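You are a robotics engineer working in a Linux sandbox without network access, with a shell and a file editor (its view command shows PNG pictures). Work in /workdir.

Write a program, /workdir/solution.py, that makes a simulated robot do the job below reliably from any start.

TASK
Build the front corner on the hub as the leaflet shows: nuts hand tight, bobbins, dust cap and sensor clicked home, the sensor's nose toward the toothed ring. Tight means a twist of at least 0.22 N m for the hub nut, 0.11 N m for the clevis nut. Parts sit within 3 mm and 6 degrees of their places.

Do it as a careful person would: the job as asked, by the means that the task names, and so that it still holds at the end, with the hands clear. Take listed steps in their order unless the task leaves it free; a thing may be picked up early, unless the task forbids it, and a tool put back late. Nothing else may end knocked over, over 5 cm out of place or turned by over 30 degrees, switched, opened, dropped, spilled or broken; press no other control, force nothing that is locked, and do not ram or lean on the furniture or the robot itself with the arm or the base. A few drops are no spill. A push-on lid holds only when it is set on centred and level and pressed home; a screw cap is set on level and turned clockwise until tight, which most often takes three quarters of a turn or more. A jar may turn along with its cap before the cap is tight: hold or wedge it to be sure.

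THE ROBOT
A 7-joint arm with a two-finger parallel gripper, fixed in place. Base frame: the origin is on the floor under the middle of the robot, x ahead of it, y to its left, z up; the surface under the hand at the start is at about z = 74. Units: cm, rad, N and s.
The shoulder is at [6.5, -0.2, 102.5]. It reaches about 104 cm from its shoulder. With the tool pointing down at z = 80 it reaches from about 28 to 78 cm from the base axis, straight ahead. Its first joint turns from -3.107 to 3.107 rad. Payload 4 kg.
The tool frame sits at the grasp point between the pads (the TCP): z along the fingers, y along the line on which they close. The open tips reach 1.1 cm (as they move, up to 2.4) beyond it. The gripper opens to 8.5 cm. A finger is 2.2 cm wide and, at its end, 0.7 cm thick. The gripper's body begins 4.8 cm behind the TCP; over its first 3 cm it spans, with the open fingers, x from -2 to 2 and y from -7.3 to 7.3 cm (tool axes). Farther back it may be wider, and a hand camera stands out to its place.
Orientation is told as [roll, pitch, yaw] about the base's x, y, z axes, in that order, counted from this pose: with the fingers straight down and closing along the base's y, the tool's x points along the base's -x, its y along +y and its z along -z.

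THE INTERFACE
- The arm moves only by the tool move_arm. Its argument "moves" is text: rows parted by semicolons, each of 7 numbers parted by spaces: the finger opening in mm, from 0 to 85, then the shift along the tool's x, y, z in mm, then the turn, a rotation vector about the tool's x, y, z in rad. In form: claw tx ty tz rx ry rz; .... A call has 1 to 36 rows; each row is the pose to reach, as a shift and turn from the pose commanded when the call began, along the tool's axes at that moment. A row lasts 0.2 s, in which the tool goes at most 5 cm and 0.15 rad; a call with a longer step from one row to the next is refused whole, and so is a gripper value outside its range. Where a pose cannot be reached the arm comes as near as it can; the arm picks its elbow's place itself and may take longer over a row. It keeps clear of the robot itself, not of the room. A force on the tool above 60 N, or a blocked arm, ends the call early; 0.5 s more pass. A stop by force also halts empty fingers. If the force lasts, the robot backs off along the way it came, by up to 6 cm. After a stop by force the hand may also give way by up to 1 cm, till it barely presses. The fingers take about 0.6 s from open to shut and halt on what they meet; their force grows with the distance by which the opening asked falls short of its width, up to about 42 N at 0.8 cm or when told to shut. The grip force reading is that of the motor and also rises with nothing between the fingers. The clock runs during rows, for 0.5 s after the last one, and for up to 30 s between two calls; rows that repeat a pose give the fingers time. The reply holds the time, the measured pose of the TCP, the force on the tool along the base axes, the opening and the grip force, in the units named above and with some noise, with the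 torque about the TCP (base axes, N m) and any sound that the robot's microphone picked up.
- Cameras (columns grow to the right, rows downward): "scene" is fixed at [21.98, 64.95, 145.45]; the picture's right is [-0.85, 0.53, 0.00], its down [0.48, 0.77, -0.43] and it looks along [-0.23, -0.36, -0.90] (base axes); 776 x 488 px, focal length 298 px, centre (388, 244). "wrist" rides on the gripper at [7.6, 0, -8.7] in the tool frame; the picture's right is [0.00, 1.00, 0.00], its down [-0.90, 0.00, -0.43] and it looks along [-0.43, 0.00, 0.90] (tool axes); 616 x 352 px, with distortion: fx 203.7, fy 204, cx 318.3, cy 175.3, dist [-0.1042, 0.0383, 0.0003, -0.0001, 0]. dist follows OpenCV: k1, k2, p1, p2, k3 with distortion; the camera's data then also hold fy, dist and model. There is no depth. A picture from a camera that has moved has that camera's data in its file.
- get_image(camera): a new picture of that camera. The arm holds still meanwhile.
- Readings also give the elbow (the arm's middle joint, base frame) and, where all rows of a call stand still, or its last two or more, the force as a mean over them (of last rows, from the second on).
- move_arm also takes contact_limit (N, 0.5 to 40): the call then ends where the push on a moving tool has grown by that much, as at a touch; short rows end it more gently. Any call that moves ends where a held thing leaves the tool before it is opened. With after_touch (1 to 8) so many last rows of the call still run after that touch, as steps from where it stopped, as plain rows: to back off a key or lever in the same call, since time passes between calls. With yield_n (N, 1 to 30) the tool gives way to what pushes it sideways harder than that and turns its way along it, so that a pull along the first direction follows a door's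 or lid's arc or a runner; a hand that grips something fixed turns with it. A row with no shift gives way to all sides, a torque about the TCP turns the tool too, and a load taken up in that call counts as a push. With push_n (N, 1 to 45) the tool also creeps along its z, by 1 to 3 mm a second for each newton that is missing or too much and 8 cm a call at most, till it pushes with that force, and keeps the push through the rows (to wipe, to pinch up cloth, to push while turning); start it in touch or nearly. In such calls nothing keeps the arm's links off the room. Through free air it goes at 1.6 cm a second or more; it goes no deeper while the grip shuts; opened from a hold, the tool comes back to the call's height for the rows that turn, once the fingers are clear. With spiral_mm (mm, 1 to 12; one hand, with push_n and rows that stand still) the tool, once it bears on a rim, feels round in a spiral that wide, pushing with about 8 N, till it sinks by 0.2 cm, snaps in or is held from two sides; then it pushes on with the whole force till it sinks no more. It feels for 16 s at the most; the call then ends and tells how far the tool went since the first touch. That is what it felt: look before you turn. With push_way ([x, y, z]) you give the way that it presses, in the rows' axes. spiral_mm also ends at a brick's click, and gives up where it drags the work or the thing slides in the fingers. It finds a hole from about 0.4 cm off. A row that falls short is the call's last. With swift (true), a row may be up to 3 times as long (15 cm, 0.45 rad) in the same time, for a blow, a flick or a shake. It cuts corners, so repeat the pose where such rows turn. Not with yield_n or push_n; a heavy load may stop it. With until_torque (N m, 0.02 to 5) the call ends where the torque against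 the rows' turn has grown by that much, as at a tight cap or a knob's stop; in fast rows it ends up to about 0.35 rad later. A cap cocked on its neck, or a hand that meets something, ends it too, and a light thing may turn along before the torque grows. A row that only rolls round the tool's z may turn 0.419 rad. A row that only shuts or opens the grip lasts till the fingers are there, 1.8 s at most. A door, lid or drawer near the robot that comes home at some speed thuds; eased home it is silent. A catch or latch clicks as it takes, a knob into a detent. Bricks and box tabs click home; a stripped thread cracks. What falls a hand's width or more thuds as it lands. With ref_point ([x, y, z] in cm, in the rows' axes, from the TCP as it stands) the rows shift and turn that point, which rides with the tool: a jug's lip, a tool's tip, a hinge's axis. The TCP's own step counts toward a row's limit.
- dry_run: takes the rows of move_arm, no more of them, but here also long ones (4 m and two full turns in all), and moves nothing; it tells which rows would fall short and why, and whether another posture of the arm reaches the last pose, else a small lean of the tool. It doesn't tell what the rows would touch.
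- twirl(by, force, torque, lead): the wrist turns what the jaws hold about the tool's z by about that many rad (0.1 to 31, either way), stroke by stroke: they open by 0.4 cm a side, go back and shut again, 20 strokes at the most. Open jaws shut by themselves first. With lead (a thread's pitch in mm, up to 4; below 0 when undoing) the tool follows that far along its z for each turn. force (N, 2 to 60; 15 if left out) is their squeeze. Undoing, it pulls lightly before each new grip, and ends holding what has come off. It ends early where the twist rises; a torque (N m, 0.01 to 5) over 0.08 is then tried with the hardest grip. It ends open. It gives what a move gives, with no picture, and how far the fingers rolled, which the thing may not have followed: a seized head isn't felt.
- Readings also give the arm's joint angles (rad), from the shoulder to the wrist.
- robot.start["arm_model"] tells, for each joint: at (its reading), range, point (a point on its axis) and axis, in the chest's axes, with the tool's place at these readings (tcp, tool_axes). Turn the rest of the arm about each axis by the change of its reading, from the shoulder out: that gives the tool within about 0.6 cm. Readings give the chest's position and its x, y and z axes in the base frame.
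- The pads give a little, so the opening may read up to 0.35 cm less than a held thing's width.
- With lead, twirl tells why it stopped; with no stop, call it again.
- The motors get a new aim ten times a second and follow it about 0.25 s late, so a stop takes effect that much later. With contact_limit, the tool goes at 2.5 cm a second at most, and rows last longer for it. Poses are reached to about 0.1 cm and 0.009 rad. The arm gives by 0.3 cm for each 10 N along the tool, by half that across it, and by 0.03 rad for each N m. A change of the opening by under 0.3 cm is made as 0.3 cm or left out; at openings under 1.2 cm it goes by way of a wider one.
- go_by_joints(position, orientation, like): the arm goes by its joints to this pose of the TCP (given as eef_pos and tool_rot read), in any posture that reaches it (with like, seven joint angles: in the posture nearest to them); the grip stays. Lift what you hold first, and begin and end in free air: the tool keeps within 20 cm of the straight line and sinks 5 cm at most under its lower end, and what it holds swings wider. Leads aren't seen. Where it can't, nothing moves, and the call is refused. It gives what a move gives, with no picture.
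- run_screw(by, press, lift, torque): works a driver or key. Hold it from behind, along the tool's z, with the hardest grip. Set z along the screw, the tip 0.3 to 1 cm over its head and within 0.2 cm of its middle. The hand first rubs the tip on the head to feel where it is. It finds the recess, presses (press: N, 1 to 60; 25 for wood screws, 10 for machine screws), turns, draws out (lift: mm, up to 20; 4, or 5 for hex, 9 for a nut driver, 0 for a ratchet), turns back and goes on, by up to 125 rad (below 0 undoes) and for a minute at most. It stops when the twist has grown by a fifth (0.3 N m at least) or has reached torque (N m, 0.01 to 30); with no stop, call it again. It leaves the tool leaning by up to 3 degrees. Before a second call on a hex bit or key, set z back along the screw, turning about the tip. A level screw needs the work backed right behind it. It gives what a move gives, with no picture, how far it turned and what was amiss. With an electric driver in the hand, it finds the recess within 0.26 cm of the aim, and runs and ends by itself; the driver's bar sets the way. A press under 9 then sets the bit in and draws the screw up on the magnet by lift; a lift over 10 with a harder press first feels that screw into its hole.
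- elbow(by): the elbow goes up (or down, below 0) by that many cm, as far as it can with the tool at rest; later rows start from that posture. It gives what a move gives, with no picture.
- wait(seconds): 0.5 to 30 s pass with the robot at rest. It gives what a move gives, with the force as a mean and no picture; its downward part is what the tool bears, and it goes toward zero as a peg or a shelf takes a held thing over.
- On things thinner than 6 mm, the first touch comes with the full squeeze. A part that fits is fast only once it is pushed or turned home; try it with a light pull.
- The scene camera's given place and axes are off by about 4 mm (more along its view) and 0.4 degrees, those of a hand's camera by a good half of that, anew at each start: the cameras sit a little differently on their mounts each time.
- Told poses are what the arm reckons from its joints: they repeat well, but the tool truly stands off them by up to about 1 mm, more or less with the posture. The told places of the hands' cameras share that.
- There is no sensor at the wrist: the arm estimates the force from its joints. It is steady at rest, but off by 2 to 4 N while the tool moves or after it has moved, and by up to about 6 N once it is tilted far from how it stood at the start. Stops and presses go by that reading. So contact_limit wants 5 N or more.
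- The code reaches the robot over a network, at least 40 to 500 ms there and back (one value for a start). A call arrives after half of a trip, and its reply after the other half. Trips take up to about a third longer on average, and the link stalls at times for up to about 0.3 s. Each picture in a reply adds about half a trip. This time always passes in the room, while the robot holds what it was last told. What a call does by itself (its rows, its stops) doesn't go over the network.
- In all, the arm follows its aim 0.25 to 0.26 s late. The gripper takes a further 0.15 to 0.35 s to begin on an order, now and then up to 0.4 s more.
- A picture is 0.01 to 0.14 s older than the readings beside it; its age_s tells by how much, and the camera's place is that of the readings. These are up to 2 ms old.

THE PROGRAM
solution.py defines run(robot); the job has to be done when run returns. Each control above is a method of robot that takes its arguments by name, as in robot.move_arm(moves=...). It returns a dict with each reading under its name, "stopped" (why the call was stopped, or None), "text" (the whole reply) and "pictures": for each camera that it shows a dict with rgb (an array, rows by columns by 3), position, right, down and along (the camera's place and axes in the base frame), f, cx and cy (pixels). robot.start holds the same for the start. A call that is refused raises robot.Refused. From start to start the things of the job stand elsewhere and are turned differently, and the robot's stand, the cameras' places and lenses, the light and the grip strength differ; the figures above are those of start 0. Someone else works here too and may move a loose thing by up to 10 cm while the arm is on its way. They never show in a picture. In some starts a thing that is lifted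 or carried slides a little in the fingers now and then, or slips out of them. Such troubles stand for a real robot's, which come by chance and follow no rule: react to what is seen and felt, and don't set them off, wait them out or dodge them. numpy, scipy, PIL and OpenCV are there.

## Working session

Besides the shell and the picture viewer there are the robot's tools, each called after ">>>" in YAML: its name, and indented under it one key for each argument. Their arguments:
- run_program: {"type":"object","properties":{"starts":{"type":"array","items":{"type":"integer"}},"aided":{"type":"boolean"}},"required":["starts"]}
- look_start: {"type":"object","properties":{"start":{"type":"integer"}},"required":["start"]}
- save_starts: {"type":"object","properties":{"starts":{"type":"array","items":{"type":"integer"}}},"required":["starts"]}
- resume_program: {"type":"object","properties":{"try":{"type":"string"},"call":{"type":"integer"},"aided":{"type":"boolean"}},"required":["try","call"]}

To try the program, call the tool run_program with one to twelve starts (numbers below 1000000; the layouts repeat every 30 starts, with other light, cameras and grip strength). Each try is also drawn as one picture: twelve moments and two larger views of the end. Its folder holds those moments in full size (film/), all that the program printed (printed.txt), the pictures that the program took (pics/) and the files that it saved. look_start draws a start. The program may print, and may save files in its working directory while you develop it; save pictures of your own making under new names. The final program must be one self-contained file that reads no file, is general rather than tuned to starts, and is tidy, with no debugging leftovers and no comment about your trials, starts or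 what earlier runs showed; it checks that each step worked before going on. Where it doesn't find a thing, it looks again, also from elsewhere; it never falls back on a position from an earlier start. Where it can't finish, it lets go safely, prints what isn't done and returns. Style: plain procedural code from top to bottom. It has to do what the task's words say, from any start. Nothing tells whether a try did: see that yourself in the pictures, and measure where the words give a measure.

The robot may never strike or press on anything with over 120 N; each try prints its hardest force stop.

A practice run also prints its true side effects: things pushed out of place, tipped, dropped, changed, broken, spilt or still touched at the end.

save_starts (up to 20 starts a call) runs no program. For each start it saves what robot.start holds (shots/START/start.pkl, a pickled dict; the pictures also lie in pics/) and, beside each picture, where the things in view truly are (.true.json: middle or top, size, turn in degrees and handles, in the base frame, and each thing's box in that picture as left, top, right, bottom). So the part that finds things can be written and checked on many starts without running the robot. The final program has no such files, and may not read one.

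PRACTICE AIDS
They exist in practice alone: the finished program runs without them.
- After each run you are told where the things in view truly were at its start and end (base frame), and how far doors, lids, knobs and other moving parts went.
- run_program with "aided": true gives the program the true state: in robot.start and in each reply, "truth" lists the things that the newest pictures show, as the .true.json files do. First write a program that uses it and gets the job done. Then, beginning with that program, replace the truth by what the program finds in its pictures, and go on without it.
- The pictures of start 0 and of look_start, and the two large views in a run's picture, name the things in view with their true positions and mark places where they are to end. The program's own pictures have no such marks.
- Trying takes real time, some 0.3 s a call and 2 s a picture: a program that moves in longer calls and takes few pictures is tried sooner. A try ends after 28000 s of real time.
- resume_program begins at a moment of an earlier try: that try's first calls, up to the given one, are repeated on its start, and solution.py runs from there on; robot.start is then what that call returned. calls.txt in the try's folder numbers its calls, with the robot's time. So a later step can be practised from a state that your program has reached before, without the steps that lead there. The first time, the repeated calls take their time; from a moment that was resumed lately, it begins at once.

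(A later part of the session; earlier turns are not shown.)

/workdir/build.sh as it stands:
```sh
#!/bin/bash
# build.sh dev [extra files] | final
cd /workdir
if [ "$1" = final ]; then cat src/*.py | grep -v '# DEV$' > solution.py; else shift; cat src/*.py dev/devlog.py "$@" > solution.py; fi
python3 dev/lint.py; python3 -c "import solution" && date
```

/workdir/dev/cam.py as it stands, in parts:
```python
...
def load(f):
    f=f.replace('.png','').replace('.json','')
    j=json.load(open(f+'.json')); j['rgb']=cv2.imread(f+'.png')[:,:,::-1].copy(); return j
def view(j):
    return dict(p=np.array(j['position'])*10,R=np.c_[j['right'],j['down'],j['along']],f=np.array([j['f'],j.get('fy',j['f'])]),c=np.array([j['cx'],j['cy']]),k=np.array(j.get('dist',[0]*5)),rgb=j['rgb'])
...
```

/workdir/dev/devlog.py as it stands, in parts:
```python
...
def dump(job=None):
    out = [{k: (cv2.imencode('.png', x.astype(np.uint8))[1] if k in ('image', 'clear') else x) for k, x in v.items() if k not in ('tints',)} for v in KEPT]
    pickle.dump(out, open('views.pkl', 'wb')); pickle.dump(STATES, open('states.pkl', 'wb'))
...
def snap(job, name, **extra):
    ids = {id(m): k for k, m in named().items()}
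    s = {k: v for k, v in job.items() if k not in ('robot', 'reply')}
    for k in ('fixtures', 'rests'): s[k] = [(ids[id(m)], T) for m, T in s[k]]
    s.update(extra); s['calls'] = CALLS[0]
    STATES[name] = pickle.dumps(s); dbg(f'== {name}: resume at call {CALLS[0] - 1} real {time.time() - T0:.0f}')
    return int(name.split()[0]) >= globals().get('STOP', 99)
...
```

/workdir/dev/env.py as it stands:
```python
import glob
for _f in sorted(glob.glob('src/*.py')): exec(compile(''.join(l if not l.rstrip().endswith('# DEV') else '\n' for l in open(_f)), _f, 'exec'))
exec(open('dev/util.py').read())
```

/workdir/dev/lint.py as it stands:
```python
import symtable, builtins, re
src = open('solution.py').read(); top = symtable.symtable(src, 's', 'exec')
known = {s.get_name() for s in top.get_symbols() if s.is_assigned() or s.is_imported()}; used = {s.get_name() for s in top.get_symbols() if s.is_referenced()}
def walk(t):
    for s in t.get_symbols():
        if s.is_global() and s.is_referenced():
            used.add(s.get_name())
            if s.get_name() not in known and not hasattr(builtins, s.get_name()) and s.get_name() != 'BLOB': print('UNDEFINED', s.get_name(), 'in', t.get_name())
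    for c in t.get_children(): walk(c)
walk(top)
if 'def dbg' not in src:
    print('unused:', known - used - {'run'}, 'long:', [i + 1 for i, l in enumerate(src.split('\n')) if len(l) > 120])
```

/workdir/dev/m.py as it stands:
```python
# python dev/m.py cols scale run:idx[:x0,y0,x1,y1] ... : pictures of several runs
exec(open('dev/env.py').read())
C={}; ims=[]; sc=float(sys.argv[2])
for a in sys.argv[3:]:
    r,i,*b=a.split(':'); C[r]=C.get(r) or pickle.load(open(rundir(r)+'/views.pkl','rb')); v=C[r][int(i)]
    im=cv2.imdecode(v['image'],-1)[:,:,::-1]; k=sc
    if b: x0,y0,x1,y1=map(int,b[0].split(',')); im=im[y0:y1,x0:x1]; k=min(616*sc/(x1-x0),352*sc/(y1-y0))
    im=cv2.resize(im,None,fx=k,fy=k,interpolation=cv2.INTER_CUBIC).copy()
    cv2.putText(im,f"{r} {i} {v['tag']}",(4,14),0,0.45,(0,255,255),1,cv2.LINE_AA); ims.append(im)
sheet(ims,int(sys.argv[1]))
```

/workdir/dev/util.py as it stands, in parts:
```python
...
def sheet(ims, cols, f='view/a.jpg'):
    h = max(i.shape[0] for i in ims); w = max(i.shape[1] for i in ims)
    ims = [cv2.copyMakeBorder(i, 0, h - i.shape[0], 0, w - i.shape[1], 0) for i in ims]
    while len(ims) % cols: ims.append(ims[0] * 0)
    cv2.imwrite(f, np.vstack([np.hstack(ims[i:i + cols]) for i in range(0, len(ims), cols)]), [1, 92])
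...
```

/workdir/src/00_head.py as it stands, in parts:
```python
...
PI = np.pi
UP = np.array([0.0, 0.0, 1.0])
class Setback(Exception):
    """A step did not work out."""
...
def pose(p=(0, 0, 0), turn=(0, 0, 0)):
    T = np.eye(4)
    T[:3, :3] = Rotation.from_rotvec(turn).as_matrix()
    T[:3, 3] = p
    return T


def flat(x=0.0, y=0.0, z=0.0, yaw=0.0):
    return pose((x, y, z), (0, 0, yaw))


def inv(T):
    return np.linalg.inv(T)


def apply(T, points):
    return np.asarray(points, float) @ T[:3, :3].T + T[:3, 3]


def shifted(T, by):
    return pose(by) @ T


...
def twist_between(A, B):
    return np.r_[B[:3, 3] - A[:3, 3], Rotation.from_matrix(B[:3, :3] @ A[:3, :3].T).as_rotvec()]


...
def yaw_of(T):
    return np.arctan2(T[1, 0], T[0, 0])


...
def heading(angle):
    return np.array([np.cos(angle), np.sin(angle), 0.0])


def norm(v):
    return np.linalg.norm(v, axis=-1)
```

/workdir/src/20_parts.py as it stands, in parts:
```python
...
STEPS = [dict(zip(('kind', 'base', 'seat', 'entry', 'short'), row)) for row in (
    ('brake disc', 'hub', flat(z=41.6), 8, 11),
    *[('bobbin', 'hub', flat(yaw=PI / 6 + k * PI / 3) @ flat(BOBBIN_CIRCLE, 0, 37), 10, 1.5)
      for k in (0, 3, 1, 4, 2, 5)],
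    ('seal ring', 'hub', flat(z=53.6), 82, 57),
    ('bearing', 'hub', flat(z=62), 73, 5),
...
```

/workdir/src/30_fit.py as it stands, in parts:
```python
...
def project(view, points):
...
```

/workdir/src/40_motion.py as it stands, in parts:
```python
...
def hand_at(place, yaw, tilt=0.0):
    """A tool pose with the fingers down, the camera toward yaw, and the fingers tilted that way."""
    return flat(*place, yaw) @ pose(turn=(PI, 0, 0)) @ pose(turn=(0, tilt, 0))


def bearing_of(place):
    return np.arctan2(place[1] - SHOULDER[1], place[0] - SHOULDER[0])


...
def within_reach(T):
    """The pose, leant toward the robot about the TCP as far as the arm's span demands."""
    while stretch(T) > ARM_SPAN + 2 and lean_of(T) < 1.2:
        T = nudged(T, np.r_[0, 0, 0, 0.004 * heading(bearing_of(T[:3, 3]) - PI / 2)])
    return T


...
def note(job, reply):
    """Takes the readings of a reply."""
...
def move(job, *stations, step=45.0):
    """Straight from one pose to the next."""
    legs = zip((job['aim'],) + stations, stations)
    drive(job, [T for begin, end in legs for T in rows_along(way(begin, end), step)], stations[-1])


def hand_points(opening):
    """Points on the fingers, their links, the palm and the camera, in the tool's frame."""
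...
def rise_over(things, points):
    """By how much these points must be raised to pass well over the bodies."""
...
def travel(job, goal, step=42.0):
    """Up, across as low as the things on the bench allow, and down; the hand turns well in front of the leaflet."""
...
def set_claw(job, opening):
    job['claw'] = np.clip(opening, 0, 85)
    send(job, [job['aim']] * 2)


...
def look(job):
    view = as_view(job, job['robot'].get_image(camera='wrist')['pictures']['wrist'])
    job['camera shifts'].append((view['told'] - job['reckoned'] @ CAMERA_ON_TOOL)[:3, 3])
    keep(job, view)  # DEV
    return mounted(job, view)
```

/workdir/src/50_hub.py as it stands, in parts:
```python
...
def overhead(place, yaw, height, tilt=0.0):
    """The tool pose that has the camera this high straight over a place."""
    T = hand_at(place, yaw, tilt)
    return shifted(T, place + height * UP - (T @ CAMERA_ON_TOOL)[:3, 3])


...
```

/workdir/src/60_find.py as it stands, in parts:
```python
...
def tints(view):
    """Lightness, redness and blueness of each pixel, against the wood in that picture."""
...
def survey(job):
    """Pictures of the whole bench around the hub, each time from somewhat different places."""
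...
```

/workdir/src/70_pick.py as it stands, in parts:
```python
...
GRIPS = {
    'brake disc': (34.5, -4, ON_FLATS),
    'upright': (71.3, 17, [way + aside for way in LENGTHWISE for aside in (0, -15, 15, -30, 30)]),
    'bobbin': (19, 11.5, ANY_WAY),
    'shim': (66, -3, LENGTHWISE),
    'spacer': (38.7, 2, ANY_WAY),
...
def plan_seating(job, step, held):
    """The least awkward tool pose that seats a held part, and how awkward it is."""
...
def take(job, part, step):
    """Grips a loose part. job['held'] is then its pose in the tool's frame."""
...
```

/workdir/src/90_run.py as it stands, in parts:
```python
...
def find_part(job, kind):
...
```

View /workdir/view/a.jpg

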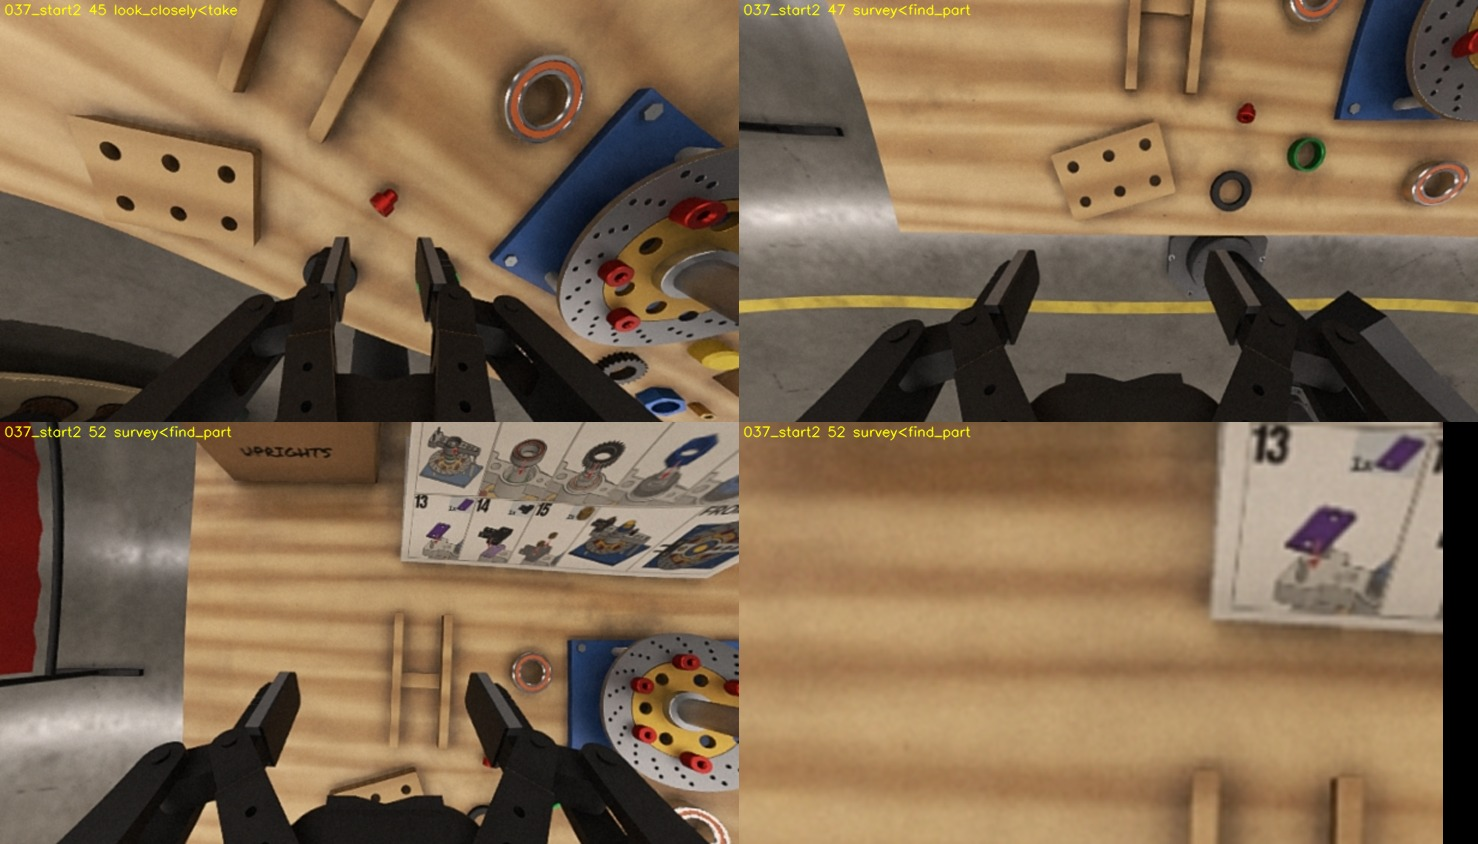

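```bash
cd /workdir
cat > dev/e21.py <<'E'
def do_step(job, step):
    rng = np.random.default_rng(int(job['hub'][0, 3] * 10)); truths = []
    for kind in ['bobbin', 'bobbin', 'bobbin', 'sensor', 'clevis nut', 'clevis nut', 'seal ring', 'dust cap', 'spacer', 'brake disc']:
        step = [s for s in STEPS if s['kind'] == kind][0]; job['upright'] = job['hub'] @ flat(z=62)
        try:
            take(job, find_part(job, kind), step)
            goal = shifted(plan_seating(job, step, job['held'])[1], (step['entry'] + 18) * UP)
            rows = []; real = globals()['drive']; globals()['drive'] = lambda j, r, g: rows.extend(r)
            travel(job, goal, 24 if kind == 'brake disc' else 42); globals()['drive'] = real
            k = int(len(rows) * rng.uniform(0.3, 0.75)) if kind != 'brake disc' else 9; rows = [within_reach(T) for T in rows[:k + 5]][:36]
            w = min(GRIPS[kind][0] + 6, 85); begin = job['aim']
            text = '; '.join(' '.join(f'{v:.5f}' for v in np.r_[job['claw'] if i < k else w, twist_between(pose(), inv(begin) @ T)]) for i, T in enumerate(rows))
            note(job, job['robot'].move_arm(moves=text)); job['held'] = None; job['claw'] = w
        except Setback as e:
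            print(e); job['held'] = None; set_claw(job, job['opening'] + 8)
    job['claw'] = 85; job['surveys'] = 0
    snap(job, '1 dropped'); survey(job)
    for along in (-280, 50, 380):
        move(job, overhead(apply(job['hub'], (along, -30, 0)), yaw_of(job['hub']) + PI / 2, 260, 0.3))
        truths += job['robot'].get_image(camera='wrist')['truth']['things'] if isinstance(job['robot'].start['truth'], dict) else job['robot'].get_image(camera='wrist')['truth']
    pickle.dump(truths, open('truths.pkl', 'wb')); done = []
    for t in truths:
        c = np.multiply(t['centre'], 10)
        if (t.get('tilt', 0) > 3 or 'brake disc' in t['name']) and all(norm(c - d) > 3 for d in done):
            done.append(c); print(t['name'], apply(inv(job['hub']), c).round(), t['tilt'], t['yaw'], 'views from', len(KEPT))
            reach = 90 if 'disc' in t['name'] else 15; out = bearing_of(c); h = 150 + 1.2 * reach
            for back, aside in ((0, 0.65), (0.5, 0), (0, -0.65)):
                T = hand_at(c + (h - 86) * UP + h * (aside * heading(out + PI / 2) - back * heading(out)), out)
                travel(job, shifted(T, rise_over(job['fixtures'], apply(T, hand_points(85))) * UP)); look(job)['truth'] = t
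    raise Setback('done')
E
bash build.sh dev dev/e21.py
```

```text
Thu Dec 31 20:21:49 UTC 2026
```

>>> run_program:
  starts: [4,3,1,5]
  aided: true

```text
start 4: the program ran to its end; ended at 279 s after 111 calls; force stops 0; side effects: none; picture: runs/038_start4/film.png
truly, at the start (base frame, cm): floating brake disc middle [32.8, 51.9, 75.8], turned -50.0 degrees; seal ring middle [22.9, 40.9, 74.4], turned -22.0 degrees; wheel bearing middle [29.8, 31.0, 74.6], turned -2.0 degrees; bearing spacer middle [36.7, 21.4, 74.7], turned 86.0 degrees; front upright middle [73.6, 26.3, 76.9], turned 129.0 degrees; wheel bearing middle [53.8, 50.6, 74.6], turned 137.0 degrees; toothed speed ring middle [43.3, 15.5, 74.5], turned -44.0 degrees; camber shim middle [67.2, 9.0, 75.3], turned 31.0 degrees; ball joint clevis middle [55.7, 3.1, 74.6], turned -45.0 degrees; drive bobbin middle [6.1, 58.6, 75.4], turned -72.0 degrees; drive bobbin middle [7.5, 54.6, 75.4], turned -72.0 degrees; drive bobbin middle [8.8, 50.6, 75.4], turned -72.0 degrees; drive bobbin middle [10.1, 59.9, 75.4], turned -72.0 degrees; drive bobbin middle [11.4, 55.9, 75.4], turned -72.0 degrees; drive bobbin middle [12.8, 51.9, 75.4], turned -72.0 degrees; hub nut middle [57.9, 15.3, 74.6], turned -57.0 degrees
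truly, at the end (base frame, cm): 
Stopped: done.
Not fitted: brake disc, bobbin, bobbin, bobbin, bobbin, bobbin, bobbin, seal ring, bearing, spacer, upright, bearing, toothed ring, hub nut, dust cap, sensor, shim, clevis, clevis nut, clevis nut

start 3: the program ran to its end; ended at 310 s after 147 calls; force stops 0; side effects: none; picture: runs/038_start3/film.png
truly, at the start (base frame, cm): floating brake disc middle [16.5, 63.0, 75.8], turned -52.0 degrees; seal ring middle [10.1, 42.6, 74.4], turned -31.0 degrees; wheel bearing middle [27.7, 51.8, 74.6], turned -127.0 degrees; bearing spacer middle [18.8, 35.2, 74.7], turned -57.0 degrees; front upright middle [72.8, 16.4, 76.9], turned -2.0 degrees; wheel bearing middle [24.4, 28.5, 74.6], turned -171.0 degrees; toothed speed ring middle [36.3, 15.1, 74.5], turned -28.0 degrees; camber shim middle [49.8, 5.1, 75.3], turned 75.0 degrees; ball joint clevis middle [58.8, -7.2, 74.6], turned -141.0 degrees; hub nut middle [51.4, 17.4, 74.6], turned -39.0 degrees; dust cap middle [31.1, 23.0, 74.7], turned -44.0 degrees; speed sensor middle [57.0, 27.3, 76.3], turned -55.0 degrees; clevis nut middle [59.0, 6.9, 74.5], turned -63.0 degrees; clevis nut middle [64.8, 0.3, 74.5], turned -23.0 degrees; sensor rest middle [57.2, 27.0, 74.8], turned -55.0 degrees; shim rest middle [49.8, 5.1, 74.6], turned -15.0 degrees
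truly, at the end (base frame, cm): floating brake disc middle [18.4, 60.0, 75.8], turned -44.0 degrees; seal ring middle [13.5, 43.0, 74.4], turned -39.0 degrees; wheel bearing middle [27.7, 51.8, 74.6], turned -127.0 degrees; bearing spacer middle [20.5, 37.2, 74.7], turned -65.0 degrees; front upright middle [72.8, 16.4, 76.9], turned -2.0 degrees; wheel bearing middle [24.4, 28.5, 74.6], turned -171.0 degrees; toothed speed ring middle [36.3, 15.1, 74.5], turned -28.0 degrees; camber shim middle [49.8, 5.1, 75.3], turned 75.0 degrees; ball joint clevis middle [58.8, -7.2, 74.6], turned -141.0 degrees; drive bobbin middle [46.7, 34.8, 76.0], turned -126.0 degrees; drive bobbin middle [33.4, 40.2, 79.6], turned -79.0 degrees; hub nut middle [51.4, 17.4, 74.6], turned -39.0 degrees; dust cap middle [34.6, 24.4, 74.7], turned 18.0 degrees; speed sensor middle [49.2, 33.1, 75.7], turned 46.0 degrees; clevis nut middle [57.3, 9.4, 74.5], turned -61.0 degrees; clevis nut middle [35.0, 29.3, 75.7], turned 8.0 degrees
floating brake disc [-294.   24.   18.] 0 -44.0 views from 27
drive bobbin [84. 46. 20.] 90 -126.0 views from 30
drive bobbin [-59. -20.  18.] 64 -103.0 views from 33
dust cap [  72. -113.    7.] 180 18.0 views from 36
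speed sensor [114.  52.  17.] 90 46.0 views from 39
clevis nut [ 40. -75.  17.] 90 8.0 views from 42
Stopped: done.
Not fitted: brake disc, bobbin, bobbin, bobbin, bobbin, bobbin, bobbin, seal ring, bearing, spacer, upright, bearing, toothed ring, hub nut, dust cap, sensor, shim, clevis, clevis nut, clevis nut

start 1: the program ran to its end; ended at 251 s after 115 calls; force stops 0; side effects: none; picture: runs/038_start1/film.png
truly, at the start (base frame, cm): floating brake disc middle [26.7, 67.6, 75.8], turned -31.0 degrees; seal ring middle [27.4, 46.4, 74.4], turned -47.0 degrees; wheel bearing middle [39.3, 57.1, 74.6], turned 170.0 degrees; bearing spacer middle [32.7, 38.8, 74.7], turned -138.0 degrees; front upright middle [75.8, 28.2, 76.9], turned -33.0 degrees; wheel bearing middle [37.1, 29.8, 74.6], turned 41.0 degrees; toothed speed ring middle [45.0, 22.9, 74.5], turned 118.0 degrees; camber shim middle [65.5, 10.0, 75.3], turned 47.0 degrees; ball joint clevis middle [75.5, -3.2, 74.6], turned -150.0 degrees; drive bobbin middle [11.0, 53.4, 75.4], turned -49.0 degrees; drive bobbin middle [13.8, 50.2, 75.4], turned -49.0 degrees; drive bobbin middle [16.5, 47.0, 75.4], turned -49.0 degrees; drive bobbin middle [14.2, 56.2, 75.4], turned -49.0 degrees; drive bobbin middle [17.0, 53.0, 75.4], turned -49.0 degrees; drive bobbin middle [19.7, 49.8, 75.4], turned -49.0 degrees; hub nut middle [55.9, 10.7, 74.6], turned -25.0 degrees
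truly, at the end (base frame, cm): 
Stopped: done.
Not fitted: brake disc, bobbin, bobbin, bobbin, bobbin, bobbin, bobbin, seal ring, bearing, spacer, upright, bearing, toothed ring, hub nut, dust cap, sensor, shim, clevis, clevis nut, clevis nut

start 5: the program ran to its end; ended at 312 s after 147 calls; force stops 0; side effects: none; picture: runs/038_start5/film.png
truly, at the start (base frame, cm): floating brake disc middle [23.9, 66.8, 75.8], turned -45.0 degrees; seal ring middle [20.3, 42.9, 74.4], turned -31.0 degrees; wheel bearing middle [35.8, 56.2, 74.6], turned 131.0 degrees; bearing spacer middle [48.9, 48.6, 74.7], turned 34.0 degrees; front upright middle [75.2, 21.3, 76.9], turned 134.0 degrees; wheel bearing middle [26.1, 35.7, 74.6], turned -111.0 degrees; toothed speed ring middle [33.6, 27.6, 74.5], turned -23.0 degrees; camber shim middle [65.3, 11.0, 75.3], turned 21.0 degrees; ball joint clevis middle [67.5, -0.5, 74.6], turned -63.0 degrees; drive bobbin middle [12.9, 50.2, 75.4], turned -64.0 degrees; hub nut middle [46.9, 13.6, 74.6], turned -56.0 degrees; dust cap middle [49.1, 23.4, 74.7], turned -8.0 degrees; speed sensor middle [57.5, 19.5, 76.3], turned -62.0 degrees; clevis nut middle [58.0, -2.5, 74.5], turned -109.0 degrees; clevis nut middle [65.0, 19.5, 74.5], turned -68.0 degrees
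truly, at the end (base frame, cm): floating brake disc middle [27.3, 61.0, 75.8], turned -31.0 degrees; seal ring middle [19.5, 44.8, 74.4], turned 119.0 degrees; wheel bearing middle [35.8, 56.2, 74.6], turned 131.0 degrees; bearing spacer middle [48.7, 48.5, 74.7], turned 23.0 degrees; front upright middle [75.2, 21.3, 76.9], turned 134.0 degrees; wheel bearing middle [26.1, 35.7, 74.6], turned -111.0 degrees; toothed speed ring middle [33.6, 27.6, 74.5], turned -23.0 degrees; camber shim middle [65.3, 11.0, 75.3], turned 21.0 degrees; ball joint clevis middle [67.5, -0.5, 74.6], turned -63.0 degrees; drive bobbin middle [28.1, 45.5, 74.9], turned -132.0 degrees; drive bobbin middle [9.1, 48.4, 75.4], turned -65.0 degrees; drive bobbin middle [38.7, 38.8, 79.6], turned 174.0 degrees; hub nut middle [46.9, 13.6, 74.6], turned -56.0 degrees; dust cap middle [53.9, 28.1, 74.7], turned -15.0 degrees; speed sensor middle [54.0, 31.9, 74.7], turned -156.0 degrees; clevis nut middle [55.7, 3.8, 74.5], turned -94.0 degrees
floating brake disc [-237.   45.   19.] 1 -31.0 views from 27
seal ring [-178. -125.    5.] 180 119.0 views from 30
drive bobbin [-122.  -60.   10.] 63 -132.0 views from 33
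drive bobbin [  1. -32.  57.] 90 174.0 views from 36
drive bobbin [-73.  17.  21.] 90 78.0 views from 39
speed sensor [158.  27.   8.] 90 -156.0 views from 42
Stopped: done.
Not fitted: brake disc, bobbin, bobbin, bobbin, bobbin, bobbin, bobbin, seal ring, bearing, spacer, upright, bearing, toothed ring, hub nut, dust cap, sensor, shim, clevis, clevis nut, clevis nut
```

```bash
cd /workdir && tail -4 runs/038_start4/log.txt | cut -c1-200; python3 dev/m.py 3 0.85 038_start3:{30,31,32,33,34,35,39,40,41,42,43,44} 038_start4:{22,25} 038_start3:37
```

```text
  #105 picture 26 survey<do_step
  #106 t=270 drive<move p=-279.8,-77.1,155.4 w=-0.53 F=-0.4,-0.6,1.3 M=0.04,0.04,0.01 o=85.2 g=0 q3=0.5 
  #107 t=274 drive<move p=50.2,-77.3,155.2 w=0.13 F=-0.1,-1.2,0.7 M=-0.11,-0.02,-0.12 o=85.2 g=0 q3=0.3 
  #108 t=278 drive<move p=379.4,-77.3,154.8 w=0.70 F=-0.4,0.1,1.2 M=-0.32,0.04,0.08 o=85.2 g=0 q3=0.2 
```

View /workdir/view/a.jpg

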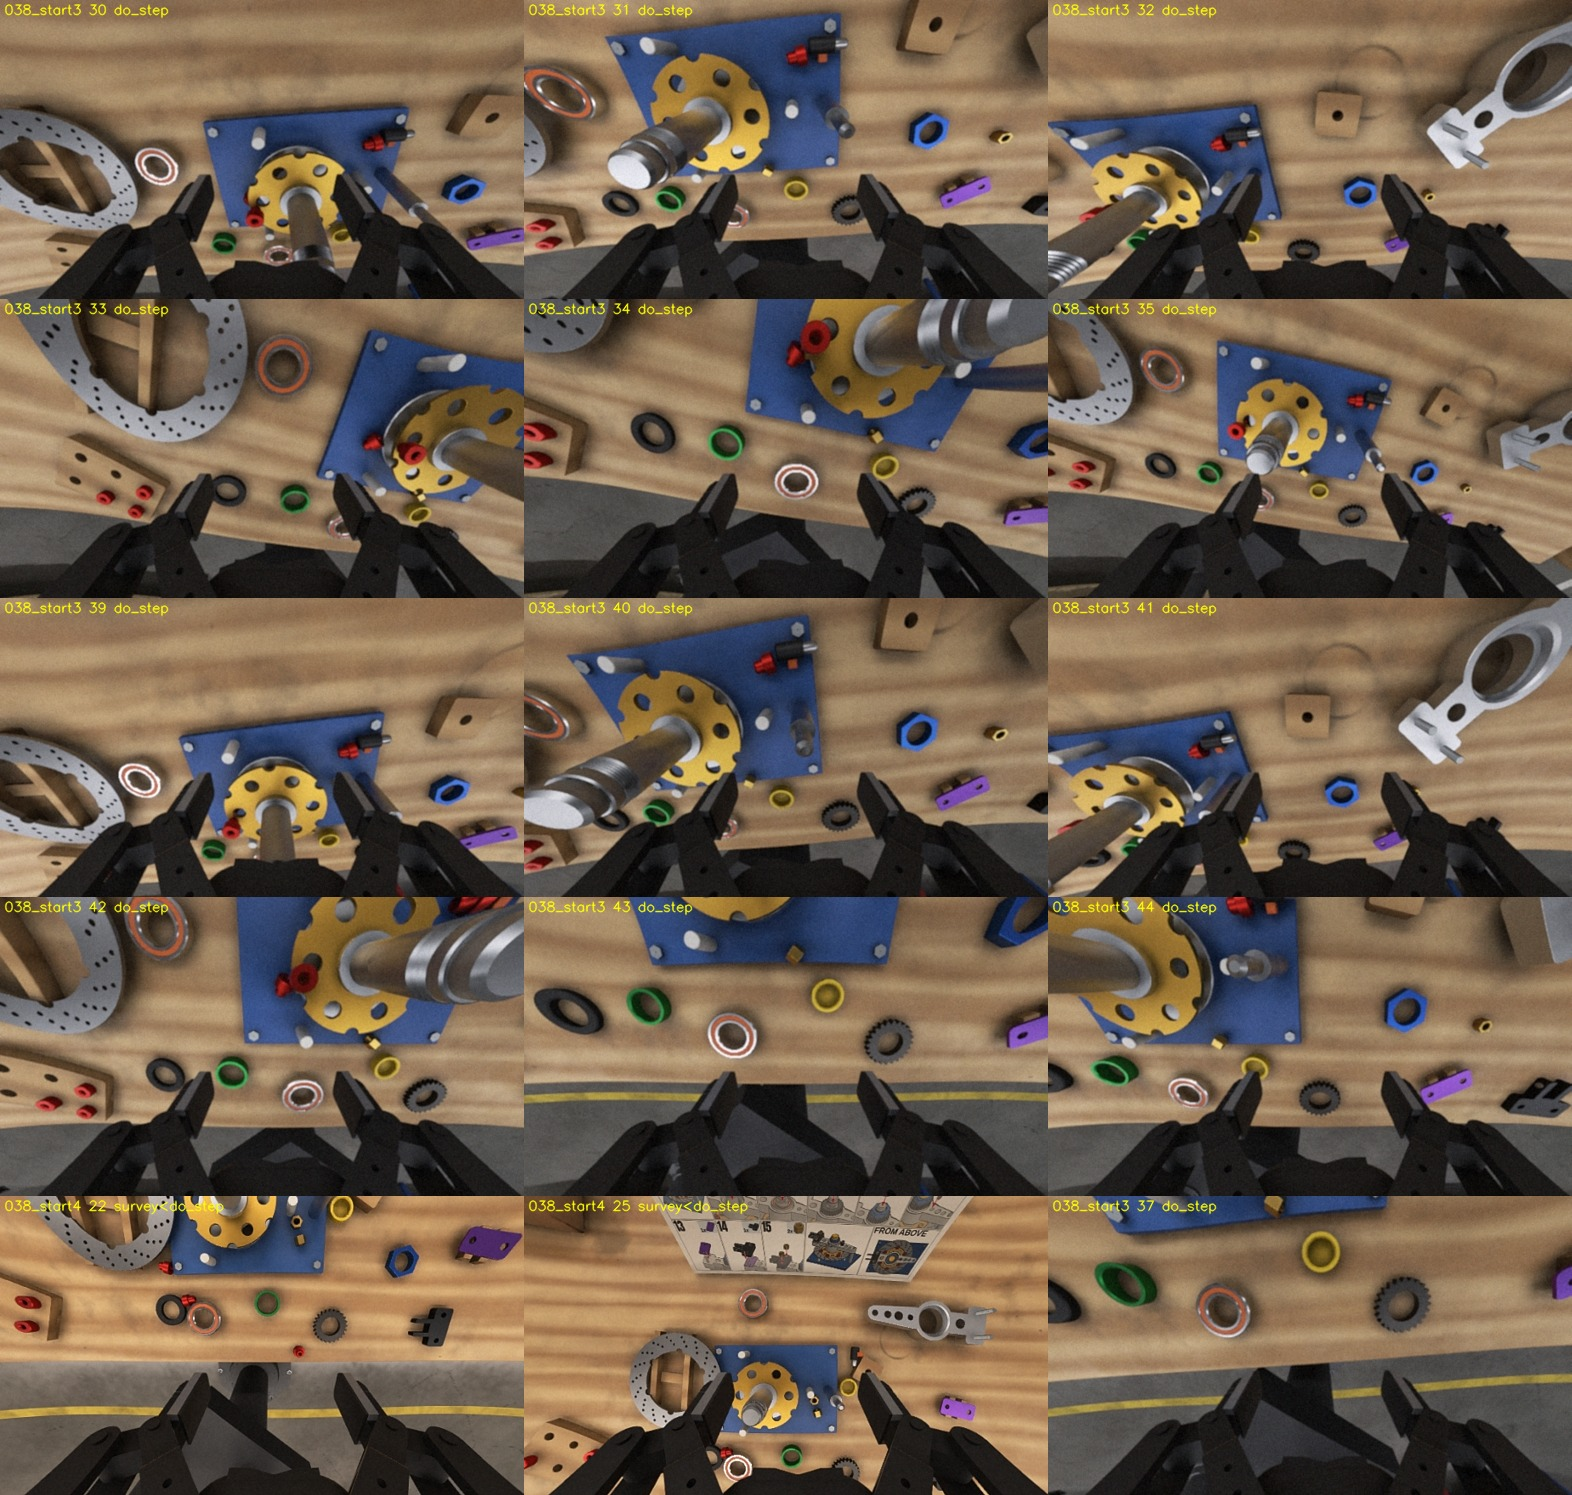

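```bash
cd /workdir
cat dev/env.py dev/util.py | head -70; cat > /tmp/a.py <<'E'
exec(open('dev/env.py').read())
ims=[]
for r,idx in (('038_start3',(42,43,44,36,37,38,39,40,41)),('038_start5',(42,43,44,33,34,35,36,37,38))):
    V=load(r)
    for i in idx:
        v=V[i]; c=np.multiply(v['truth']['centre'],10); p=project(v,c).round().astype(int)
        im=cv2.getRectSubPix(v['image'],(64,64),(float(p[0]),float(p[1])))
        ims.append(cv2.resize(im[:,:,::-1].clip(0,255).astype(np.uint8),None,fx=4,fy=4,interpolation=cv2.INTER_CUBIC))
        if i in (42,43,44) and r[-1]=='3':
            t=tints(v); print(np.round(t[p[1],p[0]-12:p[0]+13:2].T,2))
sheet(ims,6)
E
```

```text
import glob
for _f in sorted(glob.glob('src/*.py')): exec(compile(''.join(l if not l.rstrip().endswith('# DEV') else '\n' for l in open(_f)), _f, 'exec'))
exec(open('dev/util.py').read())
import pickle, sys, glob
np.set_printoptions(suppress=True, linewidth=200, precision=2)
NOM = np.eye(4); _s, _c = 0.43077, 0.90246
NOM[:3, :3] = np.array([[0, 1, 0], [-_c, 0, -_s], [-_s, 0, _c]]).T; NOM[:3, 3] = (75.8, 0, -86.5)
def mkview(p, mount=None, off=0):
    T = np.eye(4); T[:3, :3] = Rotation.from_matrix(np.c_[p['right'], p['down'], p['along']]).as_matrix(); T[:3, 3] = np.array(p['position']) * 10 - off
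    v = dict(told=T, tool=T @ inv(NOM), camera=T if mount is None else T @ mount, image=p['rgb'].astype(np.float32), focal=np.array([p['f'], p['fy']]), centre=np.array([p['cx'], p['cy']]), dist=np.array(p['dist']), tag=p.get('tag'), opening=p['width'] * 10)
    v['clear'] = clear_of_hand(v, p['width'] * 10)
    return v
def overlay(v, items, sc=3, size=None, others=()):
    px = [project(v, apply(T, m['points'][showing(m, T, v, others)])) for m, T in items]
    allp = np.vstack(px) if px and sum(map(len, px)) else np.array([[318., 175]])
    c = (allp.min(0) + allp.max(0)) / 2
    if size is None: size = ((allp.max(0) - allp.min(0) + 20) * sc).astype(int)
    if sc is None: sc = min(6, min(np.array(size) / (allp.max(0) - allp.min(0) + 24)))
    M = np.array([[sc, 0, size[0] / 2 - c[0] * sc], [0, sc, size[1] / 2 - c[1] * sc]])
    im = cv2.warpAffine(np.clip(v['image'], 0, 255).astype(np.uint8)[:, :, ::-1].copy(), M, tuple(int(s) for s in size), flags=cv2.INTER_CUBIC)
    for k, q in enumerate(px):
        for u in q: cv2.circle(im, tuple(np.rint((u * sc + M[:, 2]) * 16).astype(int)), 10, ((0, 255, 0), (255, 255, 0), (255, 0, 255))[k % 3], -1, cv2.LINE_AA, 4)
    return im
def sheet(ims, cols, f='view/a.jpg'):
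    h = max(i.shape[0] for i in ims); w = max(i.shape[1] for i in ims)
    ims = [cv2.copyMakeBorder(i, 0, h - i.shape[0], 0, w - i.shape[1], 0) for i in ims]
    while len(ims) % cols: ims.append(ims[0] * 0)
    cv2.imwrite(f, np.vstack([np.hstack(ims[i:i + cols]) for i in range(0, len(ims), cols)]), [1, 92])
def loadviews(run):
    V = pickle.load(open(rundir(run) + '/views.pkl', 'rb'))
    for v in V: v['image'] = cv2.imdecode(v['image'], -1).astype(np.float32); v['clear'] = cv2.imdecode(v['clear'], -1)
    return V
def dbg(*a): print(*a)
import re, json
KIND = {'floating brake disc': 'brake disc', 'seal ring': 'seal ring', 'wheel bearing': 'bearing', 'bearing spacer': 'spacer', 'front upright': 'upright', 'toothed speed ring': 'toothed ring', 'camber shim': 'shim', 'ball joint clevis': 'clevis', 'drive bobbin': 'bobbin', 'hub nut': 'hub nut', 'dust cap': 'dust cap', 'speed sensor': 'sensor', 'clevis nut': 'clevis nut'}
def hubof(run):
    line = [l for l in open(rundir(run) + '/log.txt') if l.startswith('hub')][0]
    n = [float(x) for x in re.findall(r'-?\d+\.?\d*', line)]
    return flat(*n[:3], np.radians(n[3]))
def truth(s):
    out = {}
    for f in glob.glob(f'shots/{s % 30}/pics/*.true.json'):
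        for t in json.load(open(f))['things']:
            out[(t['name'], tuple(t['centre']))] = t
    res = []
    for t in out.values():
        k = KIND.get(t['name'], t['name'])
        res.append((k, flat(t['centre'][0] * 10, t['centre'][1] * 10, t['foot_top_z'][0] * 10, np.radians(t['yaw'])) @ flat({'upright': -13, 'clevis': 15.4, 'sensor': 3.3}.get(k, 0))))
    return res

def rundir(run):
    return (glob.glob(f'runs/{run}') or sorted(glob.glob(f'runs/{run}*')))[-1]
SURVEYS = ['008_start0'] + [f'009_start{s}' for s in (3,5,8,9,10,11,23,24,25,27,28,29)]
```

```bash
cd /workdir && sed -i 's/V=load(r)/V=loadviews(r)/' /tmp/a.py && python3 /tmp/a.py
```

```text
[[-0.86 -1.31 -1.2  -0.98 -0.66 -0.3   0.32  0.48  0.44 -0.06 -0.88 -0.45 -0.35]
 [-0.32 -0.24 -0.    0.03  0.07 -0.   -0.05 -0.06 -0.07 -0.07 -0.2  -0.39 -0.39]
 [ 0.56  0.22 -0.14 -0.33 -0.37 -0.43 -0.23 -0.24 -0.21 -0.23  0.21  0.56  0.64]]
[[-1.13 -0.53 -0.38 -0.48 -0.5  -0.5  -0.55 -0.5  -0.47 -0.4  -0.63 -1.06 -0.88]
 [-0.24 -0.02  0.    0.03  0.01 -0.01  0.05  0.02  0.04 -0.02 -0.12 -0.35 -0.53]
 [ 0.63  0.12 -0.22 -0.41 -0.4  -0.4  -0.39 -0.42 -0.35 -0.22  0.11  0.65  0.69]]
[[-0.44 -0.24  0.42  0.52  0.45  0.32 -0.12 -0.66 -0.76 -0.81 -0.88 -0.79 -0.69]
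 [-0.3  -0.15 -0.08 -0.06 -0.07 -0.05  0.    0.04  0.05  0.09 -0.04 -0.27 -0.39]
 [ 0.57  0.21 -0.13 -0.23 -0.27 -0.22 -0.36 -0.55 -0.36 -0.25  0.2   0.56  0.64]]
```

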